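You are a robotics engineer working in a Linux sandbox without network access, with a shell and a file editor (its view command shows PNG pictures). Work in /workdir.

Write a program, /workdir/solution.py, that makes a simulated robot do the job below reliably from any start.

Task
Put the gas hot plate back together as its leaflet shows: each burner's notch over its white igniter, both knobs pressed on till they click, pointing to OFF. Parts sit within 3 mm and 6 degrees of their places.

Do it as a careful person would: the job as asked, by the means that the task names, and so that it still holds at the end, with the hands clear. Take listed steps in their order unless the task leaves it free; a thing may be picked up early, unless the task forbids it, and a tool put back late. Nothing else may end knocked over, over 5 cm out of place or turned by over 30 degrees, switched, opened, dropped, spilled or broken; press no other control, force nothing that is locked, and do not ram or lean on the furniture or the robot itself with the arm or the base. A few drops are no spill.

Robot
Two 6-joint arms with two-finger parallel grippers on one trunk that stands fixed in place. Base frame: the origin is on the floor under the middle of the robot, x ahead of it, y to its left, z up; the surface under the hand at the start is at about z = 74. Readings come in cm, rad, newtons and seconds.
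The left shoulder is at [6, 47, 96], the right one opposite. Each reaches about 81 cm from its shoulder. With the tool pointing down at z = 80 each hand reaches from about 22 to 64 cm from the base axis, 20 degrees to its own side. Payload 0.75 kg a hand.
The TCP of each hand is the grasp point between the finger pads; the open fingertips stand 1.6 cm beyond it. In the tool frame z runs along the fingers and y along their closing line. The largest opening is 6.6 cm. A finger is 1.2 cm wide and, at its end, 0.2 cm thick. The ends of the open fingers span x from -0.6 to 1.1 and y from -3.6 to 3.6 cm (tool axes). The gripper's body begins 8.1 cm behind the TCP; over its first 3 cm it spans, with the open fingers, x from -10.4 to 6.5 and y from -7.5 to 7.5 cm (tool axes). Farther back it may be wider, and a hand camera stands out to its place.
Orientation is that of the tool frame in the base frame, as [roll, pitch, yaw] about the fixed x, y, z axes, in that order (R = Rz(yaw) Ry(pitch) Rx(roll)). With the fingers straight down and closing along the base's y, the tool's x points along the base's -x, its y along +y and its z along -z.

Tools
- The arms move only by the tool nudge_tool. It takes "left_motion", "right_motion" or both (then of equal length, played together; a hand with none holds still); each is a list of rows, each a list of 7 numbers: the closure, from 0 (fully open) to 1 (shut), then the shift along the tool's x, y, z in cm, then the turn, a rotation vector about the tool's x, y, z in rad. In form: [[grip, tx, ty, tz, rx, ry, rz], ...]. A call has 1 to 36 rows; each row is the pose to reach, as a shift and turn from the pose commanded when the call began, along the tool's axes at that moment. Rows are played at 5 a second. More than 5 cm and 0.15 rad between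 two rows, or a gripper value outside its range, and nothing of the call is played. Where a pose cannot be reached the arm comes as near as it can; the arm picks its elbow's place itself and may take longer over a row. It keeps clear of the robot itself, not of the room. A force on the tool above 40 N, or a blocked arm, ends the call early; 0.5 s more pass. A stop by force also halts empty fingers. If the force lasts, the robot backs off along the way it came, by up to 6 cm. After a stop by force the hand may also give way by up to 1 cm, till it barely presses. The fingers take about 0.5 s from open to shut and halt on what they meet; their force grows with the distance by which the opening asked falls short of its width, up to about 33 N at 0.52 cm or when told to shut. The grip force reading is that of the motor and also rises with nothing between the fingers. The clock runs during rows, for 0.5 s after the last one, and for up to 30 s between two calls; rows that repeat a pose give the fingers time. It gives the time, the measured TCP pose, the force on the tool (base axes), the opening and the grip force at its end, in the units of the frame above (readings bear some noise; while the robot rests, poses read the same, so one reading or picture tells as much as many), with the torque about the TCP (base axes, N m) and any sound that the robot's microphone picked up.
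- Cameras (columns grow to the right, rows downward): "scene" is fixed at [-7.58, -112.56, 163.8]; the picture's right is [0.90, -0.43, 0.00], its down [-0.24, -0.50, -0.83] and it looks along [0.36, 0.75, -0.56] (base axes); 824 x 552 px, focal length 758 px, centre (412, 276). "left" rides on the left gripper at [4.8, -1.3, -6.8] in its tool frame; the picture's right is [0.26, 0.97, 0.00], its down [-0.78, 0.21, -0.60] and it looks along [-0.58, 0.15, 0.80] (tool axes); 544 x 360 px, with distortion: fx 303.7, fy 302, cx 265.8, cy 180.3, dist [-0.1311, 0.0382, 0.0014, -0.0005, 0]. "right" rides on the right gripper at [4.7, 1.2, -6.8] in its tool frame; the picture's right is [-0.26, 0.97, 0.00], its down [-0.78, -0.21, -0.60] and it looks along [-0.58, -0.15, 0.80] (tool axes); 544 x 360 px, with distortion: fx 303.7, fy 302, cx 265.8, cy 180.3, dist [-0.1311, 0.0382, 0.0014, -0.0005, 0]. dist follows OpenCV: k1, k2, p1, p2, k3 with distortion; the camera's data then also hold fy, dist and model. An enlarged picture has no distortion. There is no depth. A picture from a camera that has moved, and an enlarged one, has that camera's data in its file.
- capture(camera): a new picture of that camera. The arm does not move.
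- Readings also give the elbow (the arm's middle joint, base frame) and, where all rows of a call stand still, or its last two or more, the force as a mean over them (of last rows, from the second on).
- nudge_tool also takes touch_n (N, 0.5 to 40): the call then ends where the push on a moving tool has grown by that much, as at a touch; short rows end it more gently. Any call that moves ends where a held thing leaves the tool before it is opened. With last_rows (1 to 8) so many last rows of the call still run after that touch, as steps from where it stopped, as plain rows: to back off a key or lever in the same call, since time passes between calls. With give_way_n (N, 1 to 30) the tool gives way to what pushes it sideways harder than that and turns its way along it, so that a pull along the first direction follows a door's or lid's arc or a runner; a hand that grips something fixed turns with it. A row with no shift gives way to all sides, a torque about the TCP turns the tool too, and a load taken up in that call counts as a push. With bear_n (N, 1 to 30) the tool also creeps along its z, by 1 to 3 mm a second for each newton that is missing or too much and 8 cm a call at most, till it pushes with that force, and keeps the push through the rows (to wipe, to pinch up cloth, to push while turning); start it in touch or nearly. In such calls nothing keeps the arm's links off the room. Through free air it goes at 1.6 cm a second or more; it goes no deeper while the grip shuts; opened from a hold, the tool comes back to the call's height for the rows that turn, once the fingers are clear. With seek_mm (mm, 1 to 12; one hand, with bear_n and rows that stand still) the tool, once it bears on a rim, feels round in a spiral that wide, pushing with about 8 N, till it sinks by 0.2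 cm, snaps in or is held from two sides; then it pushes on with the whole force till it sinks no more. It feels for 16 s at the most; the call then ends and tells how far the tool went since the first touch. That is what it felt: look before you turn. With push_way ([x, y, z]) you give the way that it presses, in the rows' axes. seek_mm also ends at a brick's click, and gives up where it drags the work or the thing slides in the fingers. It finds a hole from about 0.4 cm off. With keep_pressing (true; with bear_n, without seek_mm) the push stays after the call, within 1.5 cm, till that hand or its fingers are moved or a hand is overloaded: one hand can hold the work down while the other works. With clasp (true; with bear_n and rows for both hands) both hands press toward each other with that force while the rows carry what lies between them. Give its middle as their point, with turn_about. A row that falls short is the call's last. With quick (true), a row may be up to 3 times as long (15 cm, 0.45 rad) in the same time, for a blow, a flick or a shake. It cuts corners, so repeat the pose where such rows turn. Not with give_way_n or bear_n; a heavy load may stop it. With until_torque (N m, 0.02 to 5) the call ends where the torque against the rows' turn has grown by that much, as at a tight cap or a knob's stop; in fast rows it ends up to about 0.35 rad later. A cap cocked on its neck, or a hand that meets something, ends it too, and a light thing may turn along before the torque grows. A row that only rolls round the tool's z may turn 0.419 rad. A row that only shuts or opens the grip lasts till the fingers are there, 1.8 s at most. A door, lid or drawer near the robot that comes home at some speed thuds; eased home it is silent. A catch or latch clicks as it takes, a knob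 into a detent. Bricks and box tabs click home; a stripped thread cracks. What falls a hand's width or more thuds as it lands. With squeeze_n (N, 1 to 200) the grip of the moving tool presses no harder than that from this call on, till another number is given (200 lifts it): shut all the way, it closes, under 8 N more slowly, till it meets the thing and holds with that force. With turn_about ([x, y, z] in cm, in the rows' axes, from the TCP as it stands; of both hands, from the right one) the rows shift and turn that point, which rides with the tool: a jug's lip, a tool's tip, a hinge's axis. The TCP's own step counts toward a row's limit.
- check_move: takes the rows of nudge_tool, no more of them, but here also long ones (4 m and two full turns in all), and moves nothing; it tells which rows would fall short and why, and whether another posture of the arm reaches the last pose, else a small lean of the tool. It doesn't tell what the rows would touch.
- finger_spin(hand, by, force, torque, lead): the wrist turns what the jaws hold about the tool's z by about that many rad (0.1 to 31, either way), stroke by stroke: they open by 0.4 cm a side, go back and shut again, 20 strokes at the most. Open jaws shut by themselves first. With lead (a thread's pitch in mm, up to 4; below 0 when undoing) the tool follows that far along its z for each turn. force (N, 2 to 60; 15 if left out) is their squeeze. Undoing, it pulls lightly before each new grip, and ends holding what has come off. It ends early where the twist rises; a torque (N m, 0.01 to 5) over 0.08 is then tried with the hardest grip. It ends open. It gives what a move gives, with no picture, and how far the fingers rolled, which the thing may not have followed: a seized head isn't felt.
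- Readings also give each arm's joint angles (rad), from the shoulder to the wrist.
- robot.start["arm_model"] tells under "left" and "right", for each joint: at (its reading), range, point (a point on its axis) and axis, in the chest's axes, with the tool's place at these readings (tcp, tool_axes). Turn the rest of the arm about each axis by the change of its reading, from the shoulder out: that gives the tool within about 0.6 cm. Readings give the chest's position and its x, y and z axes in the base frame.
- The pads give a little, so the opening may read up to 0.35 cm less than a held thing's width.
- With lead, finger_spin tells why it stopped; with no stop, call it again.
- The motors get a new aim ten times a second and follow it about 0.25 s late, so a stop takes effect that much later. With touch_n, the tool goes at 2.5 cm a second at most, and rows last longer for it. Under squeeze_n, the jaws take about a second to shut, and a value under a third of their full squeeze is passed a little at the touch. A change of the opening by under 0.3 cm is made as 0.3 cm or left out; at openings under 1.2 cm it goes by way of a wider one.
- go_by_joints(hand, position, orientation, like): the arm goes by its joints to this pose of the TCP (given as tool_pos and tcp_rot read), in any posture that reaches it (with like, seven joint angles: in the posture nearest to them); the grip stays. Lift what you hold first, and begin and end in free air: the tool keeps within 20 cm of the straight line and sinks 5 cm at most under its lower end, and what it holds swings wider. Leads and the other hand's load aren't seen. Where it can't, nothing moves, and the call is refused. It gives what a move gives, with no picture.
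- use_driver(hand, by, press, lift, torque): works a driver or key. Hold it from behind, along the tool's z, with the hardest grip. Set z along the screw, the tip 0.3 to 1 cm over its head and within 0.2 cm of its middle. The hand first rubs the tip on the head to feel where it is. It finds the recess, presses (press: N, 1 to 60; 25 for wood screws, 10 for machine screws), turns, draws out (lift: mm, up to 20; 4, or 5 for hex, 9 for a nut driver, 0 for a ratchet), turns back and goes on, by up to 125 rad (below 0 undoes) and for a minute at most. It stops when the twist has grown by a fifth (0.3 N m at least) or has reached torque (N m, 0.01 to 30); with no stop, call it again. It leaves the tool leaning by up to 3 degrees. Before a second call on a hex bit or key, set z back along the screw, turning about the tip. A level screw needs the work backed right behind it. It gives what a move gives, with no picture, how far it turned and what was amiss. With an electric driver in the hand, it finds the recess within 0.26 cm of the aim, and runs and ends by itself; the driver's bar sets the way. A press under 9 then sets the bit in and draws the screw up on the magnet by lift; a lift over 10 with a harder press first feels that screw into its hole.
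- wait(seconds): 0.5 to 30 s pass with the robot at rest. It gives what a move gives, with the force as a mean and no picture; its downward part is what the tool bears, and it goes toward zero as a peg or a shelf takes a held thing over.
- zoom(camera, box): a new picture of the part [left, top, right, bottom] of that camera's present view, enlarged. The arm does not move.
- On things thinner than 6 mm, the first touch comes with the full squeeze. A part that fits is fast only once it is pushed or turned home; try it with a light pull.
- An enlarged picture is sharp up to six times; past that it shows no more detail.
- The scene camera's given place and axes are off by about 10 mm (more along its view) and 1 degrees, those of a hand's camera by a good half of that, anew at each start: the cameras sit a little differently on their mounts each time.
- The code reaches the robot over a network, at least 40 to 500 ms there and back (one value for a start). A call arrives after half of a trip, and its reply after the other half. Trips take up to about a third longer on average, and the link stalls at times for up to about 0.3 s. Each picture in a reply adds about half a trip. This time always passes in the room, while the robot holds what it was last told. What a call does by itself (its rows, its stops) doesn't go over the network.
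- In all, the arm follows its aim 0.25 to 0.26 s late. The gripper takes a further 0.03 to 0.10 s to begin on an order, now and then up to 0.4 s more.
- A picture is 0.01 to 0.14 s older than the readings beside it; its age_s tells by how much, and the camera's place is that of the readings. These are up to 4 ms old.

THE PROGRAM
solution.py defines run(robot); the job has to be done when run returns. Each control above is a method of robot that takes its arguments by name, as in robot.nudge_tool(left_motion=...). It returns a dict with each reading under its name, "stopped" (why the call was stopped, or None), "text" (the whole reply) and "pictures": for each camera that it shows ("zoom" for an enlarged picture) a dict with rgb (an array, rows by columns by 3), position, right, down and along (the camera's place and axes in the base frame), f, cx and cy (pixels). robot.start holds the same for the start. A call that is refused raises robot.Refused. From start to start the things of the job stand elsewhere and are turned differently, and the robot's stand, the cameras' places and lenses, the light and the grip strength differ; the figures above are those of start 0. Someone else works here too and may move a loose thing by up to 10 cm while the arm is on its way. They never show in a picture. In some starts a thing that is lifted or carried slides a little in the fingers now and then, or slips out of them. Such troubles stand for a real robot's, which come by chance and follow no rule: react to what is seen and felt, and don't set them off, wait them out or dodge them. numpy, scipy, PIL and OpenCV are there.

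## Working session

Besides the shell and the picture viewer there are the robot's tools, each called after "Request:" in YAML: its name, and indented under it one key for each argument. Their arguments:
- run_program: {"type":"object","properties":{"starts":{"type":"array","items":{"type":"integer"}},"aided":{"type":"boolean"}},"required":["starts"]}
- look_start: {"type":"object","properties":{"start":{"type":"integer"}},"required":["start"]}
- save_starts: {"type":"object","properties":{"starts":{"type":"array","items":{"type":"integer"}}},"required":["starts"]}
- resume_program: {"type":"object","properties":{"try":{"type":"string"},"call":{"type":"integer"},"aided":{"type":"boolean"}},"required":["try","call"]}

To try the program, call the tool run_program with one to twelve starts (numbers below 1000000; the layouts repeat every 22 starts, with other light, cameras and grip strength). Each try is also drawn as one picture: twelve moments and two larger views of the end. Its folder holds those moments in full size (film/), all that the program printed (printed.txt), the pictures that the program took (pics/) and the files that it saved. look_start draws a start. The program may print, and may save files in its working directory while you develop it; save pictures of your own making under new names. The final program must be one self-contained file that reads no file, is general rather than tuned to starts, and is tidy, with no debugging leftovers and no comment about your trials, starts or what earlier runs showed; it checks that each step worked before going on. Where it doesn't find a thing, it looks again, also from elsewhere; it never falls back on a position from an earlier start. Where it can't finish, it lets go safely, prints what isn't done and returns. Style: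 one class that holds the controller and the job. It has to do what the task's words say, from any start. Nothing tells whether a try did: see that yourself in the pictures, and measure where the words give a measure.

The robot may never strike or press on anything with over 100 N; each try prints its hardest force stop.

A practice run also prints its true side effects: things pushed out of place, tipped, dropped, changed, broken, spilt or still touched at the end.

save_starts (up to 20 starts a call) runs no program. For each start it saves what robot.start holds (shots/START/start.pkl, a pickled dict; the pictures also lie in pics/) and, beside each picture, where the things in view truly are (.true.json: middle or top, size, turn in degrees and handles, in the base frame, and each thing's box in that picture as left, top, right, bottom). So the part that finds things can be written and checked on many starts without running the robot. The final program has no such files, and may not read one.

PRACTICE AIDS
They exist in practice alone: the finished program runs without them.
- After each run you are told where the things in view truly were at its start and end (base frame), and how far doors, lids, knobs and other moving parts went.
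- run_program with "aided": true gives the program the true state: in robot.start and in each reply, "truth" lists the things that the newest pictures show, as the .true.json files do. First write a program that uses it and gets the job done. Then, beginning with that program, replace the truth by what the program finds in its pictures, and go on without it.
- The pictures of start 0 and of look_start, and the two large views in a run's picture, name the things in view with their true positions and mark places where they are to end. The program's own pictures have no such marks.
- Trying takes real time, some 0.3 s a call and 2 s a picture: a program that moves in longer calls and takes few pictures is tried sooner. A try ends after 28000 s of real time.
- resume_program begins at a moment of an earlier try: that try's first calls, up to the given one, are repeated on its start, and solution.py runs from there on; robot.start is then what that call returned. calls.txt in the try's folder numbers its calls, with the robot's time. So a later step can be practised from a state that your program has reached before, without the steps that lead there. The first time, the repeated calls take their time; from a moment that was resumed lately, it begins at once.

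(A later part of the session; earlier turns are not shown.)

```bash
        if kind.material == BRASS:
            part.pose = face_notch(kind, part.pose, views)
        level = tilt_of(part.pose) < (2 if kind is GRATE else 8) * DEG
        if level:
            part.pose = shift(*part.pose[:3, 3]) @ turn(Z, yaw_of(part.pose))
        tipping = 0.002 if level else 0.1
        return self.refit(part, views, [(part.pose, NARROW)], [0.3, 0.3, 0.3, tipping, tipping, 0.1])

    def measure_held(self, arm, view):
        """Learns how the part lies in the fingers."""
        part, tool, pivot = arm.part, self.tool(arm), arm.planned @ PAD
        tries = [(0, 0, 0), (0, 0, .15), (0, 0, -.15), (0, .2, 0), (0, -.2, 0), (.2, 0, 0), (-.2, 0, 0)]
        poses = [tool @ PAD @ from_vector(arm.slip + [0, 0, 0, *angles]) @ inv(pivot) for angles in tries]
        part.pose = poses[0]
        if not self.refit(part, [view], [(poses[0], NARROW)] + [(pose, WIDE) for pose in poses],
                          [0.2, 0.04, 0.2, 0.03, 0.06, 0.06], pivot):
            raise Trouble(f"the {part.kind.name} has slipped")
        arm.grasp = inv(part.pose) @ tool
        slip = to_vector(inv(PAD) @ inv(arm.grasp) @ pivot) * [1, 0, 1, 1, 1, 1]
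        log(f"      held width {arm.width}", to_vector(inv(PAD) @ inv(arm.grasp) @ pivot).round(3)) #DBG
        if norm((slip - arm.slip) * [1, 1, 1, 4, 4, 4]) > 0.3:
            arm.slip = slip

    def is_seated(self, seat, plate):
        """Whether the part, as last measured, sits in its place."""
        kind = seat.kind
        error = inv(plate @ seat.pose) @ seat.part.pose
        period = 2 * np.pi / kind.turns
        yaw = 0 if kind.turns > 4 else (yaw_of(error) + period / 2) % period - period / 2
        log(f"      seat error", error[:3, 3].round(2), f"tilt {tilt_of(error) / DEG:.1f} yaw {yaw / DEG:.1f}") #DBG
        return (norm(error[:2, 3]) < 0.24 and abs(error[Z, 3]) < 0.22 and tilt_of(error) < 3.5 * DEG
                and abs(yaw) < 4.8 * DEG and (kind is not KNOB or seat.part.clicked))

    # ------------------------------------------------------------ searching

    def survey(self, area):
        """Pictures that between them show the area of the map."""
        views, unseen = [], area.astype(np.float32)
        while len(views) < 10 and unseen.sum() > 0.02 * area.sum():
            cell = np.unravel_index((cv2.blur(unseen, (81, 101)) * cv2.blur(unseen, (9, 9))).argmax(), unseen.shape)
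            point = np.array([MAP_X[cell], MAP_Y[cell], self.board_level()])
            unseen[distance_from(shift(*point)) < 6] = 0
            for view in self.look_from_above(point, 31):
                views.append(view)
                unseen[from_above(view, point[Z])[1] & (distance_from(view.pose) < 22)] = 0
        return views

    def search(self, near=None):
        """Looks for the loose parts, around a pose or all over the board."""
        ahead, aside = MAP_X - self.first_plate[X, 3], MAP_Y - self.first_plate[Y, 3]
        area = (ahead > -27) & (ahead < 12) & (np.abs(aside) < 47) & (heights_of(PLATE, self.plate, 23) == 0)
        views = self.survey(area if near is None else distance_from(near) < 13)
        self.dump_survey(views) #DBG
        self.true_parts(near) #DBG

    # ------------------------------------------------------------ planning

    def turned_seats(self, seat):
        return self.plate @ seat.pose @ turn(Z, np.arange(seat.kind.turns) * 2 * np.pi / seat.kind.turns)

    def free_spots(self, part):
        """Poses on the board where the part can be laid down."""
        board = np.zeros(MAP_X.shape, np.uint8)
        corners = np.transpose(cells_of(np.array(self.board))[::-1])
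        cv2.fillConvexPoly(board, cv2.convexHull(np.int32(corners)), 1)
        free = self.terrain(part) < self.board_level() + 0.1
        inside = cv2.distanceTransform(board, cv2.DIST_L2, 5) * CELL > 0.7 * part.kind.radius
        clear = cv2.distanceTransform(np.uint8(free), cv2.DIST_L2, 5) * CELL > part.kind.radius + 1
        good = (inside & clear)[::10, ::10]
        spots = shift(MAP_X[::10, ::10][good], MAP_Y[::10, ::10][good], self.board_level())
        yaws = [0] if part.kind.turns > 4 else np.arange(0, 2 * np.pi / part.kind.turns, 30 * DEG)
        return (spots[:, None] @ turn(Z, yaws)).reshape(-1, 4, 4)

    def plan(self, part, seat):
        """Arm and grasp for the part, and the spot to take it to if it can't go straight to its seat."""
        grasps, room, options = part.kind.grasps, self.room(part), []

        def costs(arm, poses, some=slice(None)):
            return self.tool_costs(arm, poses[:, None] @ grasps.hands[some], grasps.opening, room)

        def costs_via(spots, ends):
            """For each spot, the best (cost, arm, grasp) among the grasps that suit one end of the way."""
            table = []
            for arm, end in zip(self.arms, ends):
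                for index in np.argsort(end)[:120:len(end) // 500 + 1]:
                    if np.isfinite(end[index]):
                        table.append((end[index] + costs(arm, spots, [index])[:, 0], arm, index))
            return table

        take = [grasps.costs + costs(arm, part.pose[None])[0] for arm in self.arms]
        put = [costs(arm, self.turned_seats(seat)).min(0) for arm in self.arms]
        for arm, total in zip(self.arms, np.add(take, put)):
            options.append((total.min(), arm, total.argmin(), None))
        if min(option[0] for option in options) > 7:
            spots = self.free_spots(part)
            onward = np.min([np.full(len(spots), np.inf)]
                            + [row[0] for row in costs_via(spots, put + grasps.costs)], 0)
            for total, arm, index in costs_via(spots, take) if len(spots) else ():
                options.append((2 + (total + onward).min(), arm, index, spots[(total + onward).argmin()]))
        cost, arm, index, spot = min(options, key=lambda option: option[0])
        log(f"   plan cost {cost:.1f} {arm.name} lean {np.arcsin(grasps.hands[index][2, 0]) / DEG:.0f}", None if spot is None else spot[:2, 3], [round(o[0], 1) for o in options[:2]]) #DBG
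        if not np.isfinite(cost):
            raise Trouble(f"the {part.kind.name} cannot be brought to its place")
        return arm, grasps.hands[index], spot

    def best_for_held(self, arm, poses, extra=0.0):
        """The pose that the held part can be brought to best."""
        costs = extra + self.tool_costs(arm, shift(0, 0, 0.2) @ poses @ arm.grasp, arm.part.kind.grasps.opening, self.room(arm.part))
        if not np.isfinite(costs).any():
            raise Trouble(f"the {arm.part.kind.name} cannot be put down as it is held")
        return poses[costs.argmin()]

    # ------------------------------------------------------------ handling

    def pick(self, arm, part, grasp):
        """Takes a part with the tool at this pose in its frame, and lifts it."""
        kind = part.kind
        hover = kind.height + 1.0 - min(grasp[Z, 3] - TIP_Z, 1)
        arm.up = part.pose[:3, Z] if tilt_of(part.pose) > 10 * DEG else UP

        def target():
            view = self.look(arm, middle_of(part), kind.radius + 1.5)
            if not self.track(part, view, [0.3, 0.3, 0.1, 0.004, 0.004, 0.03]):
                raise Trouble(f"the {kind.name} is no longer where it lay")
            return shift(*hover * arm.up) @ part.pose @ grasp

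        self.travel(arm, shift(*(hover + 1.5) * arm.up) @ part.pose @ grasp)
        goal = shift(*-hover * arm.up) @ self.settle_over(arm, target, PAD[None, :3, 3], 0.14)
        self.set_opening(arm, kind.grasps.opening)
        if self.lower(arm, goal) > 0.35:
            raise Trouble(f"the fingers did not get down around the {kind.name}")
        log("   at grasp", to_vector(inv(goal) @ self.tool(arm)).round(3)) #DBG
        slip = to_vector(inv(self.tool(arm) @ PAD) @ goal @ PAD) * [1, 0, 1, 0, 1, 0]
        self.set_opening(arm, 0)
        log("   width", arm.width) #DBG
        if abs(arm.width - kind.grasps.width) > 0.45:
            raise Trouble(f"the fingers did not close on the {kind.name}")
        arm.part, arm.planned, arm.grasp, arm.slip, arm.up = part, grasp, grasp, slip, UP
        part.clicked = False
        self.rise(arm, 3)
        self.measure_held(arm, self.look(arm))

    def hold_over(self, arm, seat):
        """Lines the held part up just over its seat; gives the tool pose that seats it, or None if the plate has moved."""
        kind = seat.kind
        hover = kind.entry + 0.8
        place = inv(self.plate) @ self.best_for_held(arm, self.turned_seats(seat))

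        def target():
            view = self.look(arm)
            self.measure_held(arm, view)
            plate = self.plate_in(view)
            if plate is None:
                raise PlateMoved("the hot plate is no longer where it stood")
            return shift(0, 0, hover) @ plate @ place @ arm.grasp

        probes = ring(kind.radius if kind.turns <= 4 else 0, 0, 4)
        self.travel(arm, shift(0, 0, hover + 2.5) @ self.plate @ place @ arm.grasp)
        return shift(0, 0, -hover) @ self.settle_over(arm, target, apply(inv(arm.grasp), probes), 0.07)

    def put_on(self, arm, seat):
        """Sets the held part into its seat and lets go."""
        for _ in range(4):
            try:
                goal = self.hold_over(arm, seat)
            except PlateMoved:
                self.follow_plate()
                continue
            clicks = self.clicks
            if self.lower(arm, goal, 0.7) < 0.28:
                if seat.kind is KNOB:
                    self.press(arm, goal) if self.clicks == clicks else None
                    arm.part.clicked = self.clicks > clicks
                return self.release(arm)
            log("   NOT IN") #DBG
            self.rise(arm, 2.5)
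        raise Trouble(f"the {seat.kind.name} does not go into its place")

    def lay_down(self, arm, spot=None):
        """Lays the held part on the board, on the nearest free spot if none is given."""
        if spot is None:
            spots = self.free_spots(arm.part)
            spot = self.best_for_held(arm, spots, 0.1 * norm((spots - self.tool(arm))[:, :2, 3], axis=1))
        goal = spot @ arm.grasp
        self.travel(arm, shift(0, 0, 4) @ goal)
        self.settle_over(arm, lambda: shift(0, 0, 1.5) @ goal, PAD[None, :3, 3], 0.4)
        self.lower(arm, shift(0, 0, -0.1) @ goal)
        self.release(arm)

    def release(self, arm):
        """Takes the push out of the joints, lets go and draws the hand back."""
        part, arm.part = arm.part, None
        self.play(arm, [arm.joints + self.lead(arm, 0)])
        if part:
            part.pose = self.tool(arm) @ inv(arm.grasp)
        self.set_opening(arm, part.kind.grasps.opening if part else arm.width + 1)
        self.rise(arm, 4)
        self.set_opening(arm, FULL_OPENING)
        arm.up = UP

    # ------------------------------------------------------------ the steps

    def choose_part(self, seat):
        """Gives the seat the nearest part of its kind, measured afresh."""
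        near = None
        for attempt in range(4):
            free = [part for part in self.parts if part.kind is seat.kind
                    and all(other is seat or other.part is not part for other in self.seats)]
            if free:
                seat.part = min(free, key=lambda part: norm((part.pose - self.plate @ seat.pose)[:3, 3]))
                if self.study(seat.part):
                    return
                near = None if attempt else seat.part.pose
                self.parts = [part for part in self.parts if part is not seat.part]
            self.search(near)
        raise Trouble(f"no {seat.kind.name} was found")

    def check(self, arm, seat):
        """Whether the picture from where the hand let go shows the part in its seat."""
        view = self.look(arm)
        plate = self.plate_in(view)
        return plate is not None and self.track(seat.part, view, [0.3, 0.3, 0.3, 0.04, 0.04, 0.06]) and self.is_seated(seat, plate)

    def recover(self):
        """Leaves both hands empty, open and in free air."""
        for arm in self.arms:
            if arm.part and abs(arm.width - arm.part.kind.grasps.width) < 0.45 or arm.part and arm.width > 0.5:
                with suppress(Trouble):
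                    self.lay_down(arm)
            if arm.part or arm.opening < FULL_OPENING:
                with suppress(Trouble):
                    self.release(arm)

    def install(self, seat):
        """Carries out one step of the leaflet, trying again after any trouble."""
        for _ in range(7):
            try:
                self.choose_part(seat)
                if self.is_seated(seat, self.plate):
                    return True
                arm, grasp, spot = self.plan(seat.part, seat)
                self.pick(arm, seat.part, grasp)
                if spot is not None:
                    self.lay_down(arm, spot)
                    continue
                self.put_on(arm, seat)
                if self.check(arm, seat):
                    return True
                self.note("check failed") #DBG
            except (Trouble, self.robot.Refused) as trouble:
                print(f"{seat.kind.name}: {trouble}")
                log(f"   TROUBLE {trouble}") #DBG
                self.recover()
        return False

    def run(self):
        try:
            for arm in self.arms:
                self.park(arm)
            self.calibrate()
            self.search()
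            for seat in self.seats:
                log("==", seat.kind.name, seat.pose[Y, 3], self.state["time"]) #DBG
                seat.done = self.install(seat)
                if not seat.done:
                    break
        except (Trouble, self.robot.Refused) as trouble:
            print(trouble)
        self.recover()
        for arm in self.arms:
            with suppress(Trouble, self.robot.Refused):
                self.park(arm)
        left = [seat.kind.name for seat in self.seats if not seat.done]
        print("Not done: " + ", ".join(left) if left else "The hot plate is together.")
    def note(self, text): #DBG
        log("   NOTE", text); print(text) #DBG
    def show(self, view, part, text): #DBG
        self.shown = getattr(self, "shown", 0) + 1 #DBG
        log(f"      [fit{self.shown}] {text}", part.pose[:3, 3].round(2), f"tilt {tilt_of(part.pose) / DEG:.1f} yaw {yaw_of(part.pose) / DEG:.1f}") #DBG
    def pack(self, views): #DBG
        return [dict(png=cv2.imencode(".png", np.uint8(v.image))[1], lens=v.lens, pose=v.pose, free=np.packbits(v.free), mount=v.arm.mount, width=v.arm.width) for v in views] #DBG
    def dump(self, part, views, doubt, pivot, near, found): #DBG
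        names = lambda shape: next((k.name for k, _ in STEPS if k.shape is shape), "plate") #DBG
        pickle.dump(dict(kind=part.kind.name, guess=part.pose, views=self.pack(views), doubt=doubt, pivot=pivot, near=[(names(a), b) for a, b in near], found=found), open(f"fit{getattr(self, 'shown', 0) + 1:03d}.pkl", "wb")) #DBG
    def dump_survey(self, views): #DBG
        self.surveys = getattr(self, "surveys", 0) + 1 #DBG
        log("   SURVEY", self.surveys, len(views)) #DBG
        pickle.dump(dict(views=self.pack(views), plate=self.plate, parts=[(p.kind.name, p.pose) for p in self.parts], truth=self.truth()), open(f"survey{self.surveys}.pkl", "wb")) #DBG
    def truth(self): #DBG
        return self.robot.capture(camera="scene").get("truth") #DBG
    def true_parts(self, near): #DBG
        names = {"burner knob": (KNOB, 90), "drip pan": (PAN, 0), "large burner": (LARGE_BURNER, -90), "small burner": (SMALL_BURNER, -90), "large burner cap": (LARGE_CAP, 0), "small burner cap": (SMALL_CAP, 0), "burner grate": (GRATE, 0)} #DBG
        for t in self.truth() + (self.robot.start["truth"] if not self.parts else []): #DBG
            if t["name"] in names: #DBG
                kind, d = names[t["name"]] #DBG
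                tilt = t["tilt"] * DEG * (1 if kind is GRATE else -1) #DBG
                pose = shift(*t["centre"]) @ turn(Y, tilt) @ turn(Z, (t["yaw"] + d) * DEG) @ shift(0, 0, -kind.height / 2) #DBG
                if not any(p.kind is kind and norm((p.pose - pose)[:3, 3]) < 2.5 for p in self.parts): #DBG
                    self.parts.append(Record(kind=kind, pose=pose, clicked=False)); self.board.append(pose[:2, 3]) #DBG


def middle_of(part):
    return (part.pose @ shift(0, 0, part.kind.height / 2))[:3, 3]


class PlateMoved(Trouble):
    """The hot plate does not show where it stood."""


def run(robot):
    np.set_printoptions(precision=3, suppress=True, linewidth=170) #DBG
    HotPlateJob(robot).run()
E
python - <<'E'
p='/workdir/src/a_geometry.py'; s=open(p).read()
s=s.replace("from types import","import pickle, sys #DBG\nimport re\nfrom contextlib import suppress\nfrom types import")
open(p,'w').write(s)
p='/workdir/src/c_vision.py'; s=open(p).read()
s=s.replace('''    """A burner's pose turned so that x points at its notch, and how plainly that showed."""''','''    """A burner's pose turned so that x points at its notch."""''')
s=s.replace('''    best = merit.argmax()
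    return pose @ turn(Z, angles[best]), merit[best] / (np.roll(merit, -best)[60:-60].max() + 1e-6)
''','''    return pose @ turn(Z, angles[merit.argmax()])
''')
open(p,'w').write(s)
E
cat src/*.py > solution.py; python -c "import solution"
```

```text
(no output)
```

Request:
run_program:
  starts: [18,0,1,7]
  aided: true

```text
start 18: the program ran to its end; ended at 2253 s after 715 calls; force stops 19, the hardest at 40 N; side effects: none; picture: runs/024_start18/film.png
truly, at the start (base frame, cm): gas hot plate middle [56.0, -7.1, 79.1], turned -91.0 degrees; drip pan middle [39.8, 29.9, 75.9], turned 81.0 degrees; large burner middle [34.2, 10.8, 76.2], turned 164.0 degrees; large burner cap middle [37.8, 3.1, 75.8], turned -91.0 degrees; burner grate middle [58.0, 30.6, 77.3], turned 107.0 degrees; drip pan middle [36.6, -37.8, 75.9], turned 179.0 degrees; small burner middle [33.1, -26.1, 76.2], turned -139.0 degrees; small burner cap middle [39.3, -18.3, 75.8], turned 180.0 degrees; burner grate middle [58.5, -45.5, 77.3], turned -162.0 degrees; burner knob middle [50.2, 17.6, 76.5], turned -135.0 degrees; burner knob middle [52.8, -32.0, 76.5], turned 60.0 degrees; hot plate board middle [49.7, -7.0, 74.6], turned -91.0 degrees
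truly, at the end (base frame, cm): gas hot plate middle [56.0, -7.1, 79.1], turned -91.0 degrees; drip pan middle [58.0, 2.3, 81.5], turned -87.0 degrees; large burner middle [58.1, 2.3, 82.4], turned -95.0 degrees; large burner cap middle [58.1, 2.3, 83.4], turned -150.0 degrees; burner grate middle [58.1, 2.3, 82.9], turned -1.0 degrees; drip pan middle [57.8, -16.6, 81.5], turned 43.0 degrees; small burner middle [57.9, -16.6, 82.4], turned -90.0 degrees; small burner cap middle [57.9, -16.6, 83.4], turned -106.0 degrees; burner grate middle [57.8, -16.6, 82.9], turned 179.0 degrees; burner knob middle [47.0, 2.5, 82.4], turned -90.0 degrees; burner knob middle [46.8, -16.5, 82.4], turned -91.0 degrees
large burner: the left hand could not be lined up
large burner: the left hand could not be lined up
large cap: the large cap is no longer where it lay
The hot plate is together.

start 0: the program ran to its end; ended at 1944 s after 639 calls; force stops 0; side effects: none; picture: runs/024_start0/film.png
truly, at the start (base frame, cm): gas hot plate middle [56.4, -4.9, 79.1], turned -89.0 degrees; drip pan middle [45.3, 27.5, 75.9], turned 78.0 degrees; large burner middle [34.0, 13.7, 76.2], turned 78.0 degrees; large burner cap middle [34.8, 4.9, 75.8], turned 161.0 degrees; burner grate middle [62.5, 24.9, 76.7], turned 180.0 degrees; drip pan middle [40.7, -43.3, 75.9], turned 106.0 degrees; small burner middle [36.3, -28.5, 76.2], turned -135.0 degrees; small burner cap middle [34.7, -14.4, 75.8], turned 96.0 degrees; burner grate middle [58.4, -38.5, 77.3], turned 89.0 degrees; burner knob middle [37.1, -7.9, 76.5], turned -175.0 degrees; burner knob middle [31.3, -6.6, 76.0], turned 134.0 degrees; hot plate board middle [50.1, -5.0, 74.6], turned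 -89.0 degrees
truly, at the end (base frame, cm): gas hot plate middle [56.5, -4.9, 79.1], turned -89.0 degrees; drip pan middle [58.2, 4.7, 81.5], turned 176.0 degrees; large burner middle [58.3, 4.6, 82.4], turned -89.0 degrees; large burner cap middle [58.3, 4.6, 83.4], turned 61.0 degrees; burner grate middle [58.2, 4.7, 82.9], turned -179.0 degrees; drip pan middle [58.6, -14.3, 81.5], turned -42.0 degrees; burner grate middle [58.7, -14.2, 82.9], turned -179.0 degrees; burner knob middle [47.1, 4.4, 82.4], turned -87.0 degrees; burner knob middle [47.6, -14.6, 82.4], turned -88.0 degrees
large burner: the large burner cannot be put down as it is held
large burner: the left hand could not be lined up
The hot plate is together.

start 1: the program ran to its end; ended at 1599 s after 514 calls; force stops 0; side effects: none; picture: runs/024_start1/film.png
truly, at the start (base frame, cm): gas hot plate middle [62.1, -10.8, 79.1], turned -91.0 degrees; drip pan middle [46.9, 24.7, 75.9], turned -75.0 degrees; large burner middle [38.0, 7.7, 76.0], turned -115.0 degrees; large burner cap middle [44.0, -0.5, 75.8], turned -91.0 degrees; burner grate middle [64.2, 26.1, 77.3], turned -104.0 degrees; drip pan middle [41.6, -47.0, 75.9], turned 148.0 degrees; small burner middle [56.8, -35.3, 76.2], turned -175.0 degrees; small burner cap middle [43.6, -21.9, 75.8], turned -91.0 degrees; burner grate middle [62.8, -46.6, 77.3], turned 1.0 degrees; burner knob middle [47.1, -8.9, 76.5], turned 100.0 degrees; burner knob middle [40.0, -12.5, 76.5], turned -88.0 degrees; hot plate board middle [55.8, -10.7, 74.6], turned -91.0 degrees
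truly, at the end (base frame, cm): gas hot plate middle [62.1, -10.8, 79.1], turned -91.0 degrees; drip pan middle [64.4, -1.4, 81.5], turned -3.0 degrees; large burner middle [44.6, -45.3, 76.2], turned -31.0 degrees; large burner cap middle [44.0, -0.5, 75.8], turned -91.0 degrees; burner grate middle [64.2, 26.2, 77.3], turned -104.0 degrees; drip pan middle [63.9, -20.3, 81.5], turned -1.0 degrees; small burner middle [56.8, -35.2, 76.2], turned -175.0 degrees; small burner cap middle [43.6, -21.9, 75.8], turned -91.0 degrees; burner grate middle [62.8, -46.6, 77.3], turned 1.0 degrees; burner knob middle [52.8, -20.1, 82.4], turned -91.0 degrees; burner knob middle [53.2, -1.1, 82.4], turned -91.0 degrees
knob: the knob is no longer where it lay
Not done: large burner, small burner, large cap, small cap, grate, grate

start 7: the program ran to its end; ended at 1099 s after 283 calls; force stops 0; side effects: none; picture: runs/024_start7/film.png
truly, at the start (base frame, cm): gas hot plate middle [52.9, -2.0, 79.1], turned 88.0 degrees; drip pan middle [36.0, 36.4, 75.9], turned 100.0 degrees; large burner middle [33.9, 20.1, 76.2], turned -130.0 degrees; large burner cap middle [33.8, 11.1, 75.8], turned -90.0 degrees; burner grate middle [52.4, 40.5, 76.7], turned -173.0 degrees; drip pan middle [40.0, -31.2, 75.9], turned -110.0 degrees; small burner middle [33.7, -17.9, 76.2], turned -50.0 degrees; small burner cap middle [33.7, -10.3, 75.8], turned -90.0 degrees; burner grate middle [57.3, -34.5, 77.3], turned 80.0 degrees; burner knob middle [27.1, 9.6, 76.0], turned 25.0 degrees; burner knob middle [31.3, -4.5, 76.5], turned 23.0 degrees; hot plate board middle [45.8, 1.0, 74.6], turned -90.0 degrees
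truly, at the end (base frame, cm): gas hot plate middle [52.9, -2.0, 79.1], turned 88.0 degrees; drip pan middle [36.0, 36.4, 75.9], turned 100.0 degrees; large burner middle [33.9, 20.1, 76.2], turned -130.0 degrees; large burner cap middle [33.9, 11.1, 75.8], turned -90.0 degrees; burner grate middle [52.4, 40.5, 76.7], turned -173.0 degrees; drip pan middle [40.1, -31.2, 75.9], turned -110.0 degrees; small burner middle [33.7, -17.9, 76.2], turned -50.0 degrees; small burner cap middle [33.7, -10.3, 75.8], turned -90.0 degrees; burner grate middle [57.3, -34.5, 77.3], turned 80.0 degrees; burner knob middle [27.1, 9.6, 76.0], turned 25.0 degrees; burner knob middle [61.6, -11.8, 82.4], turned 88.0 degrees
knob: the knob is no longer where it lay
knob: the knob cannot be brought to its place
knob: the knob cannot be brought to its place
knob: the knob cannot be brought to its place
knob: the knob cannot be brought to its place
knob: the knob cannot be brought to its place
knob: the knob cannot be brought to its place
knob: the knob cannot be brought to its place
Not done: knob, drip pan, drip pan, large burner, small burner, large cap, small cap, grate, grate
```

```bash
cd /workdir && ls && wc -l src/*.py && cat src/a_geometry.py src/b_shapes.py
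```

```text
ba.py
e1.py
e2.py
e3.py
e4.py
e5.py
e6.py
e7.py
fing0.py
geo0.py
geo1.py
geo2.py
geo3.py
geo4.py
geo5.py
geo6.py
geo7.py
geo8.py
kin0.py
kin1.py
lg.sh
lib.py
models.py
mont.py
parts.py
pics
runs
shots
solution.py
src
start0
summ.py
t1.py
v
vis0.py
x1.py
x2.py
x3.py
x_common.py
xlib.py
xlook.py
  154 src/a_geometry.py
  184 src/b_shapes.py
  217 src/c_vision.py
   76 src/d_maps.py
  744 src/e_job.py
 1375 total
"""Puts the gas hot plate together: knobs, drip pans, burners, caps and grates.

Lengths are in cm and angles in rad; poses are 4 x 4 matrices. Things are measured by fitting
the outlines of simple solid models to the pictures of the hand cameras.
"""
import pickle, sys #DBG
import re
from contextlib import suppress
from types import SimpleNamespace as Record

import cv2
import numpy as np
from numpy.linalg import inv, norm
from scipy.ndimage import gaussian_filter1d, maximum_filter1d
from scipy.optimize import least_squares
from scipy.spatial.transform import Rotation

X, Y, Z = range(3)
DEG = np.pi / 180


# ---------------------------------------------------------------- poses

def turn(axis, angle):
    """Rotation(s) about a coordinate axis."""
    angle = np.asarray(angle, float)
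    i, j = (axis + 1) % 3, (axis + 2) % 3
    pose = np.zeros(angle.shape + (4, 4))
    pose[..., axis, axis] = pose[..., 3, 3] = 1
    pose[..., i, i] = pose[..., j, j] = np.cos(angle)
    pose[..., j, i], pose[..., i, j] = np.sin(angle), -np.sin(angle)
    return pose


def shift(x, y, z):
    """Translation(s)."""
    offset = np.stack(np.broadcast_arrays(x, y, z), -1)
    pose = np.tile(np.eye(4), offset.shape[:-1] + (1, 1))
    pose[..., :3, 3] = offset
    return pose


def from_vector(vector):
    """Pose from a translation followed by a rotation vector."""
    pose = shift(*vector[:3])
    pose[:3, :3] = Rotation.from_rotvec(vector[3:]).as_matrix()
    return pose


def to_vector(pose):
    return np.concatenate([pose[..., :3, 3], Rotation.from_matrix(pose[..., :3, :3]).as_rotvec()], -1)


def apply(pose, points):
    return points @ np.swapaxes(pose[..., :3, :3], -1, -2) + pose[..., None, :3, 3]


def unit(vectors):
    return vectors / (norm(vectors, axis=-1, keepdims=True) + 1e-12)


def tilt_of(pose):
    return np.arccos(np.clip(pose[2, 2], -1, 1))


def yaw_of(pose):
    return np.arctan2(pose[1, 0] - pose[0, 1], pose[0, 0] + pose[1, 1])


def grid(*axes):
    """All combinations of the given values, as one flat array for each axis."""
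    return [a.ravel() for a in np.meshgrid(*axes, indexing="ij")]


def ring(radius, z, count):
    angle = (np.arange(count) + 0.5) * 2 * np.pi / count
    return np.c_[radius * np.cos(angle), radius * np.sin(angle), np.full(count, z)]


# ---------------------------------------------------------------- the robot's build

LEFT, RIGHT = -1, 1
UPPER_ARM, ELBOW_SET, FOREARM, HAND = np.hypot(30, 6), np.arctan2(6, 30), 30.0, 20.0
JOINT_LOW = np.array([-3.054, -1.815, ELBOW_SET, -3.054, 0.0, -3.054])
JOINT_HIGH = np.array([3.054, 1.221, 2.6, 3.054, 2.199, 3.054])
FULL_OPENING = 6.59
PAD_X, TIP_Z = 0.4, 1.6
SAG, FRICTION = DEG * np.array([[0, 1.6, 0.7, 0, -0.3, 0], [0.15, 1.2, 0.35, 0.2, 0.1, 0.2]])
MOUNT = {LEFT: from_vector([4.77, -1.27, -6.83, -0.544, -0.419, 1.265]),
         RIGHT: from_vector([4.77, 1.27, -6.83, -0.449, -0.582, 1.760])}


def shoulder(side):
    return np.array([6.0, -47.0 * side, 96.0])


def forward(side, joints):
    """Tool pose(s) for the six joint angles."""
    waist, lift, elbow, roll, pitch, spin = np.moveaxis(joints, -1, 0)
    return (shift(*shoulder(side)) @ turn(Z, side * waist) @ turn(Y, lift) @ shift(6, 0, 30)
            @ turn(Y, elbow) @ shift(0, 0, FOREARM)
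            @ turn(Z, side * roll) @ turn(Y, pitch) @ turn(Z, side * spin) @ shift(0, 0, HAND))


def inverse(side, pose):
    """Joint angles for tool pose(s); out of reach, the elbow comes out straight."""
    wrist = pose[..., :3, 3] - HAND * pose[..., :3, 2] - shoulder(side)
    span = np.clip(norm(wrist, axis=-1), 5, UPPER_ARM + FOREARM - 1e-9)
    bend = np.pi - np.arccos((UPPER_ARM ** 2 + FOREARM ** 2 - span ** 2) / (2 * UPPER_ARM * FOREARM))
    waist = np.arctan2(wrist[..., 1], wrist[..., 0])
    lift = (np.arctan2(norm(wrist[..., :2], axis=-1), wrist[..., 2]) - ELBOW_SET
            - np.arctan2(FOREARM * np.sin(bend), UPPER_ARM + FOREARM * np.cos(bend)))
    rest = turn(Y, -(lift + bend + ELBOW_SET)) @ turn(Z, -waist) @ pose
    return np.stack([side * waist, lift, bend + ELBOW_SET,
                     side * np.arctan2(rest[..., 1, 2], rest[..., 0, 2]),
                     np.arccos(np.clip(rest[..., 2, 2], -1, 1)),
                     side * np.arctan2(rest[..., 2, 1], -rest[..., 2, 0])], -1)


def strain(joints):
    """Cost of a posture: it grows near the joints' limits and is infinite too close to them."""
    room = np.minimum(joints - JOINT_LOW, JOINT_HIGH - joints) - [0.1, 0.1, 0.2, 0.1, 0.25, 0.07]
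    cost = (np.exp(-np.abs(room) / [0.1, 0.1, 0.25, 0.1, 0.15, 0.06]) * [1, 1, 4, 1, 2, 1]).sum(-1)
    return np.where((room > 0).all(-1), cost, np.inf)


def hand_pose(heading, lean):
    """Fingers down and leaning toward the heading, which is also the camera's side."""
    return turn(Z, heading) @ turn(Y, -np.asarray(lean)) @ turn(X, np.pi)


def finger_points(opening, sign, lengths):
    """Points on the four long edges of a finger, at these lengths behind its tip."""
    return np.array([[x + widening * back, sign * (opening / 2 + y + slope * back), 1.44 - back]
                     for back in lengths
                     for x, widening in ((0.913, 0.198), (-0.084, -0.353))
                     for y, slope in ((0.0, 0.096), (0.163, 0.442))])


def hand_hull(side, opening):
    """Points on the hand (tool frame) and the room to keep under each."""
    tips = [finger_points(opening, sign, [1.44 - TIP_Z, 0.7]) for sign in (1, -1)]
    body = [finger_points(opening, sign, [1.6, 2.6, 3.6, 4.6]) for sign in (1, -1)]
    body += [np.c_[tuple(grid(*block))] for block in (
        ([-2.5, 0, 2.6], np.outer([1, -1], opening / 2 + np.array([1, 2.5, 4])), [-3.5, -6]),
        ([-2.5, 2.5], np.linspace(-7.5, 7.5, 7), [-8.1]),
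        ([3.5, 6.5], 1.3 * side + np.array([-2, 0, 2]), [-5.8, -9]),
        ([-5, -7.5], [-2.3, 0, 2.3], [-8.1]),
        ([-10.4], [-2.3, 0, 2.3], [-9.4]),
        ([-11.2], [-2.3, 0, 2.3], [-11.7]))]
    tips, body = np.vstack(tips), np.vstack(body)
    return np.vstack([tips, body]), np.r_[np.full(len(tips), 0.05), np.full(len(body), 0.6)]


# ---------------------------------------------------------------- solid models

GROUND, RED, BLACK, STEEL, BRASS, WHITE, MIRROR, HOLE = range(8)


def contrast_table():
    """For two materials, the mix of red, green and blue in which the first is the brighter."""
    table = np.zeros((8, 8, 3))
    for first, second, mix in (
            (RED, GROUND, (0.8, -1.3, 0)), (RED, BLACK, (1, -0.4, 0)), (RED, STEEL, (0.6, -0.7, -0.5)),
            (RED, WHITE, (0, -0.5, -0.5)), (RED, BRASS, (0.5, -1.5, 1)),
            (BLACK, GROUND, (-0.4, -0.4, -0.2)), (BLACK, STEEL, (-0.4, -0.4, -0.2)),
            (BLACK, BRASS, (-0.8, -0.4, 0)), (BLACK, WHITE, (-0.3, -0.3, -0.3)),
            (BRASS, GROUND, (0.3, 0.3, -1.3)), (BRASS, HOLE, (0.5, 0.3, -1.3)), (BRASS, STEEL, (0.5, 0.2, -1)),
            (STEEL, GROUND, (-1, 0, 1.4)), (STEEL, MIRROR, (-1, 0, 1.4))):
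        table[first, second], table[second, first] = mix, np.negative(mix)
    return table


CONTRAST = contrast_table()


def tube(inner, outer, low, high, material, at=(0, 0), wall=None, rounding=0.0):
    return (*at, inner, outer - rounding, low + rounding, high - rounding,
            material, material if wall is None else wall, rounding)


def block(xs, ys, zs, material, rounding=0.0):
    limits = np.sort([xs, ys, zs]) + [rounding, -rounding]
    return (*limits.ravel(), material, rounding)


def solid(tubes=(), blocks=(), step=0.2, roughness=0.0):
    """A model of upright tubes and blocks, with points along its edges.

    Rounded pieces are kept as their sharp cores; the hull has them at full size.
    """
    tubes, blocks = np.reshape(tubes, (-1, 9)), np.reshape(blocks, (-1, 8))
    edges = []
    for x, y, inner, outer, low, high, _, _, rounding in tubes:
        for radius, z in zip(*grid([r for r in (inner, outer) if r], [low, high] if high - low > 0.05 else [high])):
            points = ring(radius, z, int(np.clip(6.3 * radius / step, 12, 110)))
            edges.append(np.c_[points + [x, y, 0], unit(np.cross([0, 0, 1], points)), np.full(len(points), rounding)])
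    for *limits, _, rounding in blocks:
        limits = np.reshape(limits, (3, 2))
        flat = limits[Z, 1] - limits[Z, 0] < 0.05
        for axis in (X, Y) if flat else (X, Y, Z):
            values = [limits[X], limits[Y], limits[Z, 1:] if flat else limits[Z]]
            count = int(np.clip((limits[axis, 1] - limits[axis, 0]) / step, 1, 40))
            values[axis] = np.linspace(*limits[axis], 2 * count + 1)[1::2]
            points = np.c_[tuple(grid(*values))]
            edges.append(np.c_[points, np.tile([*np.eye(3)[axis], rounding], (len(points), 1))])
    hull = Record(tubes=tubes + tubes[:, -1:] * [0, 0, 0, 1, -1, 1, 0, 0, 0],
                  blocks=blocks + blocks[:, -1:] * [-1, 1, -1, 1, -1, 1, 0, 0])
    return Record(tubes=tubes, blocks=blocks, hull=hull, edges=np.vstack(edges), roughness=roughness)


def cast(shape, eye, rays):
    """How far along each ray from the eye the shape is met, and its material there."""
    rays = np.where(np.abs(rays) < 1e-9, 1e-9, rays)
    dx, dy, dz = rays.T[..., None]
    x, y, inner, outer, low, high, material, wall, _ = shape.tubes.T
    x, y, flat = x - eye[X], y - eye[Y], dx * dx + dy * dy
    middle, aside = (dx * x + dy * y) / flat, (dx * y - dy * x) ** 2 / flat
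    outside, bore = (np.sqrt(np.maximum(r * r - aside, 0) / flat) for r in (outer, inner))
    first, last = np.sort([(low - eye[Z]) / dz, (high - eye[Z]) / dz], axis=0)
    near = np.maximum(first, middle - outside)
    materials = np.where(near > first, wall, material)
    in_bore = np.abs(near - middle) < bore
    near, materials = np.where(in_bore, middle + bore, near), np.where(in_bore, material, materials)
    depths = np.where((near < np.minimum(last, middle + outside)) & (near > 0), near, np.inf)

    near, far = 0, np.inf
    for axis in (X, Y, Z):
        a, b = (shape.blocks[:, 2 * axis + k] - eye[axis] for k in (0, 1))
        a, b = a / rays[:, axis, None], b / rays[:, axis, None]
        near, far = np.maximum(near, np.minimum(a, b)), np.minimum(far, np.maximum(a, b))
    depths = np.hstack([depths, np.where(near < far, near, np.inf)])
    materials = np.hstack([materials, np.broadcast_to(shape.blocks[:, 6], near.shape)])
    nearest = np.arange(len(rays)), depths.argmin(1)
    return depths[nearest], np.where(np.isfinite(depths[nearest]), materials[nearest], GROUND).astype(int)


# The plate's frame lies in the middle of its top, x from the knobs toward the burners.
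PLATE_HEIGHT = 5.6
BURNER_X, KNOB_X, SEAT_Y, FOOT = 2.8, -8.3, 9.5, 6.6
LETTER_STROKES = (
    (-0.50, 0.60, 3.57, 3.85), (-0.50, 0.60, 2.88, 3.16), (-0.06, 0.19, 2.98, 3.72), (-0.50, 0.60, 2.45, 2.73),
    (-0.38, 0.48, -2.57, -2.33), (-0.38, -0.17, -2.99, -2.38),
    (2.56, 3.48, 0.01, 0.25), (3.28, 3.48, -0.46, 0.12), (2.88, 3.09, -0.44, 0.12),
    (2.56, 3.48, -0.78, -0.54), (3.28, 3.48, -1.25, -0.68), (2.88, 3.09, -1.23, -0.68))


def plate_shape():
    tubes, blocks = [], [block((-10.97, 10.97), (-18.97, 18.97), (-4.5, 0), RED, 0.91)]
    for y, peg, igniter in ((SEAT_Y, 1.0, 2.35), (-SEAT_Y, 0.71, 1.75)):
        tubes += [tube(0, 0.79, 0, 0.445, BLACK, (BURNER_X + i, y + j))
                  for i in (FOOT, -FOOT) for j in (FOOT, -FOOT)]
        tubes += [tube(0, 2.865, 0.29, 0.59, STEEL, (BURNER_X, y)),
                  tube(0, 2.95, 0, 0.25, STEEL, (BURNER_X, y)),
                  tube(0, peg, 0.3, 1.55, BRASS, (BURNER_X, y), rounding=0.2),
                  tube(0, 0.2, 0.4, 2.1, WHITE, (BURNER_X - igniter, y), rounding=0.08),
                  tube(0, 0.7, 0.03, 0.05, STEEL, (KNOB_X, y)),
                  tube(0, 0.28, 0, 1.2, BRASS, (KNOB_X, y), rounding=0.08),
                  tube(0.25, 0.485, 0, 0.02, WHITE, (KNOB_X + 3.02, y + 0.815)),
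                  tube(0.23, 0.455, 0, 0.02, WHITE, (KNOB_X + 0.05, y - 3.465))]
        blocks += [block((KNOB_X + x0, KNOB_X + x1), (y + y0, y + y1), (0, 0.02), WHITE)
                   for x0, x1, y0, y1 in LETTER_STROKES]
    return solid(tubes, blocks, 0.25)


PLATE = plate_shape()


# A part's frame lies in the middle of its underside, x toward a knob's mark or a burner's notch.
def grasp_set(holds, depth, width, opening, cost=0.0):
    """Tool poses at every lean for holds whose y is the closing line; the fingertips go so deep below them."""
    index, lean = grid(np.arange(len(holds)), DEG * np.arange(-20, 47, 3))
    beyond = (np.broadcast_to(depth, len(holds))[index] - 0.55 * np.abs(np.sin(lean))) / np.cos(lean)
    hands = holds[index] @ hand_pose(0, lean) @ shift(-PAD_X, 0, beyond - TIP_Z)
    costs = np.broadcast_to(cost, len(holds))[index] + ((lean - 10 * DEG) / (28 * DEG)) ** 2
    return Record(hands=hands, costs=costs, width=width, opening=min(opening, FULL_OPENING))


AROUND = DEG * np.arange(0, 360, 5)


def knob_kind():
    shape = solid([tube(0, 1.7, 0, 1.2, BLACK)],
                  [block((-1.65, 1.65), (-0.6, 0.6), (1.2, 2.7), BLACK, 0.3),
                   block((0.29, 1.47), (-0.14, 0.14), (2.69, 2.71), WHITE)], 0.12)
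    return Record(name="knob", shape=shape, radius=1.7, height=2.7, turns=1, material=BLACK,
                  seat=shift(KNOB_X, 0, 0.15), entry=1.1,
                  grasps=grasp_set(shift(0, 0, 2.1) @ turn(Z, [0, np.pi]), 0.7, 1.2, 3.0))


def pan_kind():
    shape = solid([tube(5.85, 6.0, 0.2, 1.48, STEEL, wall=MIRROR), tube(3.12, 5.9, 0.1, 0.2, STEEL, wall=MIRROR)])
    around, sign = grid(AROUND[::2], [1, -1])
    wall = turn(Z, around) @ shift(5.76, 0, 1.0) @ turn(Y, 14 * DEG) @ turn(Z, sign * np.pi / 2)
    return Record(name="drip pan", shape=shape, radius=6.0, height=1.5, turns=36, material=STEEL,
                  seat=shift(BURNER_X, 0, 0), entry=2.1, grasps=grasp_set(wall, 0.6, 0.2, 1.6))


def burner_kind(name, radius, bore):
    shape = solid([tube(0, radius, 0.06, 1.25, BRASS), tube(0, bore, 1.25, 1.26, HOLE),
                   tube(radius - 0.95, radius - 0.07, 1.25, 1.98, BRASS)],
                  [block((radius - 0.84, radius + 0.1), (-0.36, 0.36), (1.98, 1.99), HOLE)], 0.1, 0.05)
    beside_notch = AROUND[np.abs(np.cos(AROUND)) > np.sin(1.15 / radius)]
    return Record(name=name, shape=shape, radius=radius, height=2.0, turns=1, material=BRASS,
                  seat=shift(BURNER_X, 0, 0.6) @ turn(Z, np.pi), entry=1.5,
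                  grasps=grasp_set(shift(0, 0, 1.2) @ turn(Z, beside_notch), 0.8, 2 * radius, 2 * radius + 1.6))


def cap_kind(name, radius):
    shape = solid([tube(0, radius, 0.5, 1.02, BLACK, rounding=0.08), tube(0, radius - 1.2, 0, 0.5, BLACK)], step=0.15)
    return Record(name=name, shape=shape, radius=radius, height=1.2, turns=24, material=BLACK,
                  seat=shift(BURNER_X, 0, 2.0), entry=0.5,
                  grasps=grasp_set(shift(0, 0, 0.8) @ turn(Z, AROUND), 0.6, 2 * radius, 2 * radius + 1.6))


def grate_kind():
    tubes = [tube(0, 0.35, 0, 2.1, BLACK, (i, j), rounding=0.15) for i in (FOOT, -FOOT) for j in (FOOT, -FOOT)]
    blocks = []
    for sign in (1, -1):
        for across, along, zs in (((6.2, 7), (-7, 7), (1.97, 2.97)), ((3.4, 7), (-0.35, 0.35), (2.97, 4.17))):
            across = sign * np.array(across)
            blocks += [block(across, along, zs, BLACK, 0.15), block(along, across, zs, BLACK, 0.15)]
    quarter, along, back = grid(np.arange(4) * np.pi / 2, [-4.6, -3.2, -1.8, 1.8, 3.2, 4.6], [0, np.pi])
    bars = turn(Z, quarter) @ shift(along, FOOT, 2.6) @ turn(Z, back)
    return Record(name="grate", shape=solid(tubes, blocks, 0.35), radius=9.9, height=4.2, turns=4, material=BLACK,
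                  seat=shift(BURNER_X, 0, 0), entry=0.45, grasps=grasp_set(bars, 0.85, 0.8, 2.4, along ** 2 / 6))


KNOB, PAN, GRATE = knob_kind(), pan_kind(), grate_kind()
LARGE_BURNER, SMALL_BURNER = burner_kind("large burner", 2.8, 1.125), burner_kind("small burner", 2.2, 0.83)
LARGE_CAP, SMALL_CAP = cap_kind("large cap", 2.9), cap_kind("small cap", 2.3)

# The leaflet's steps in their order, each with the y of its seat on the plate.
STEPS = ((KNOB, SEAT_Y), (KNOB, -SEAT_Y), (PAN, SEAT_Y), (PAN, -SEAT_Y),
         (LARGE_BURNER, SEAT_Y), (SMALL_BURNER, -SEAT_Y), (LARGE_CAP, SEAT_Y), (SMALL_CAP, -SEAT_Y),
         (GRATE, SEAT_Y), (GRATE, -SEAT_Y))
```

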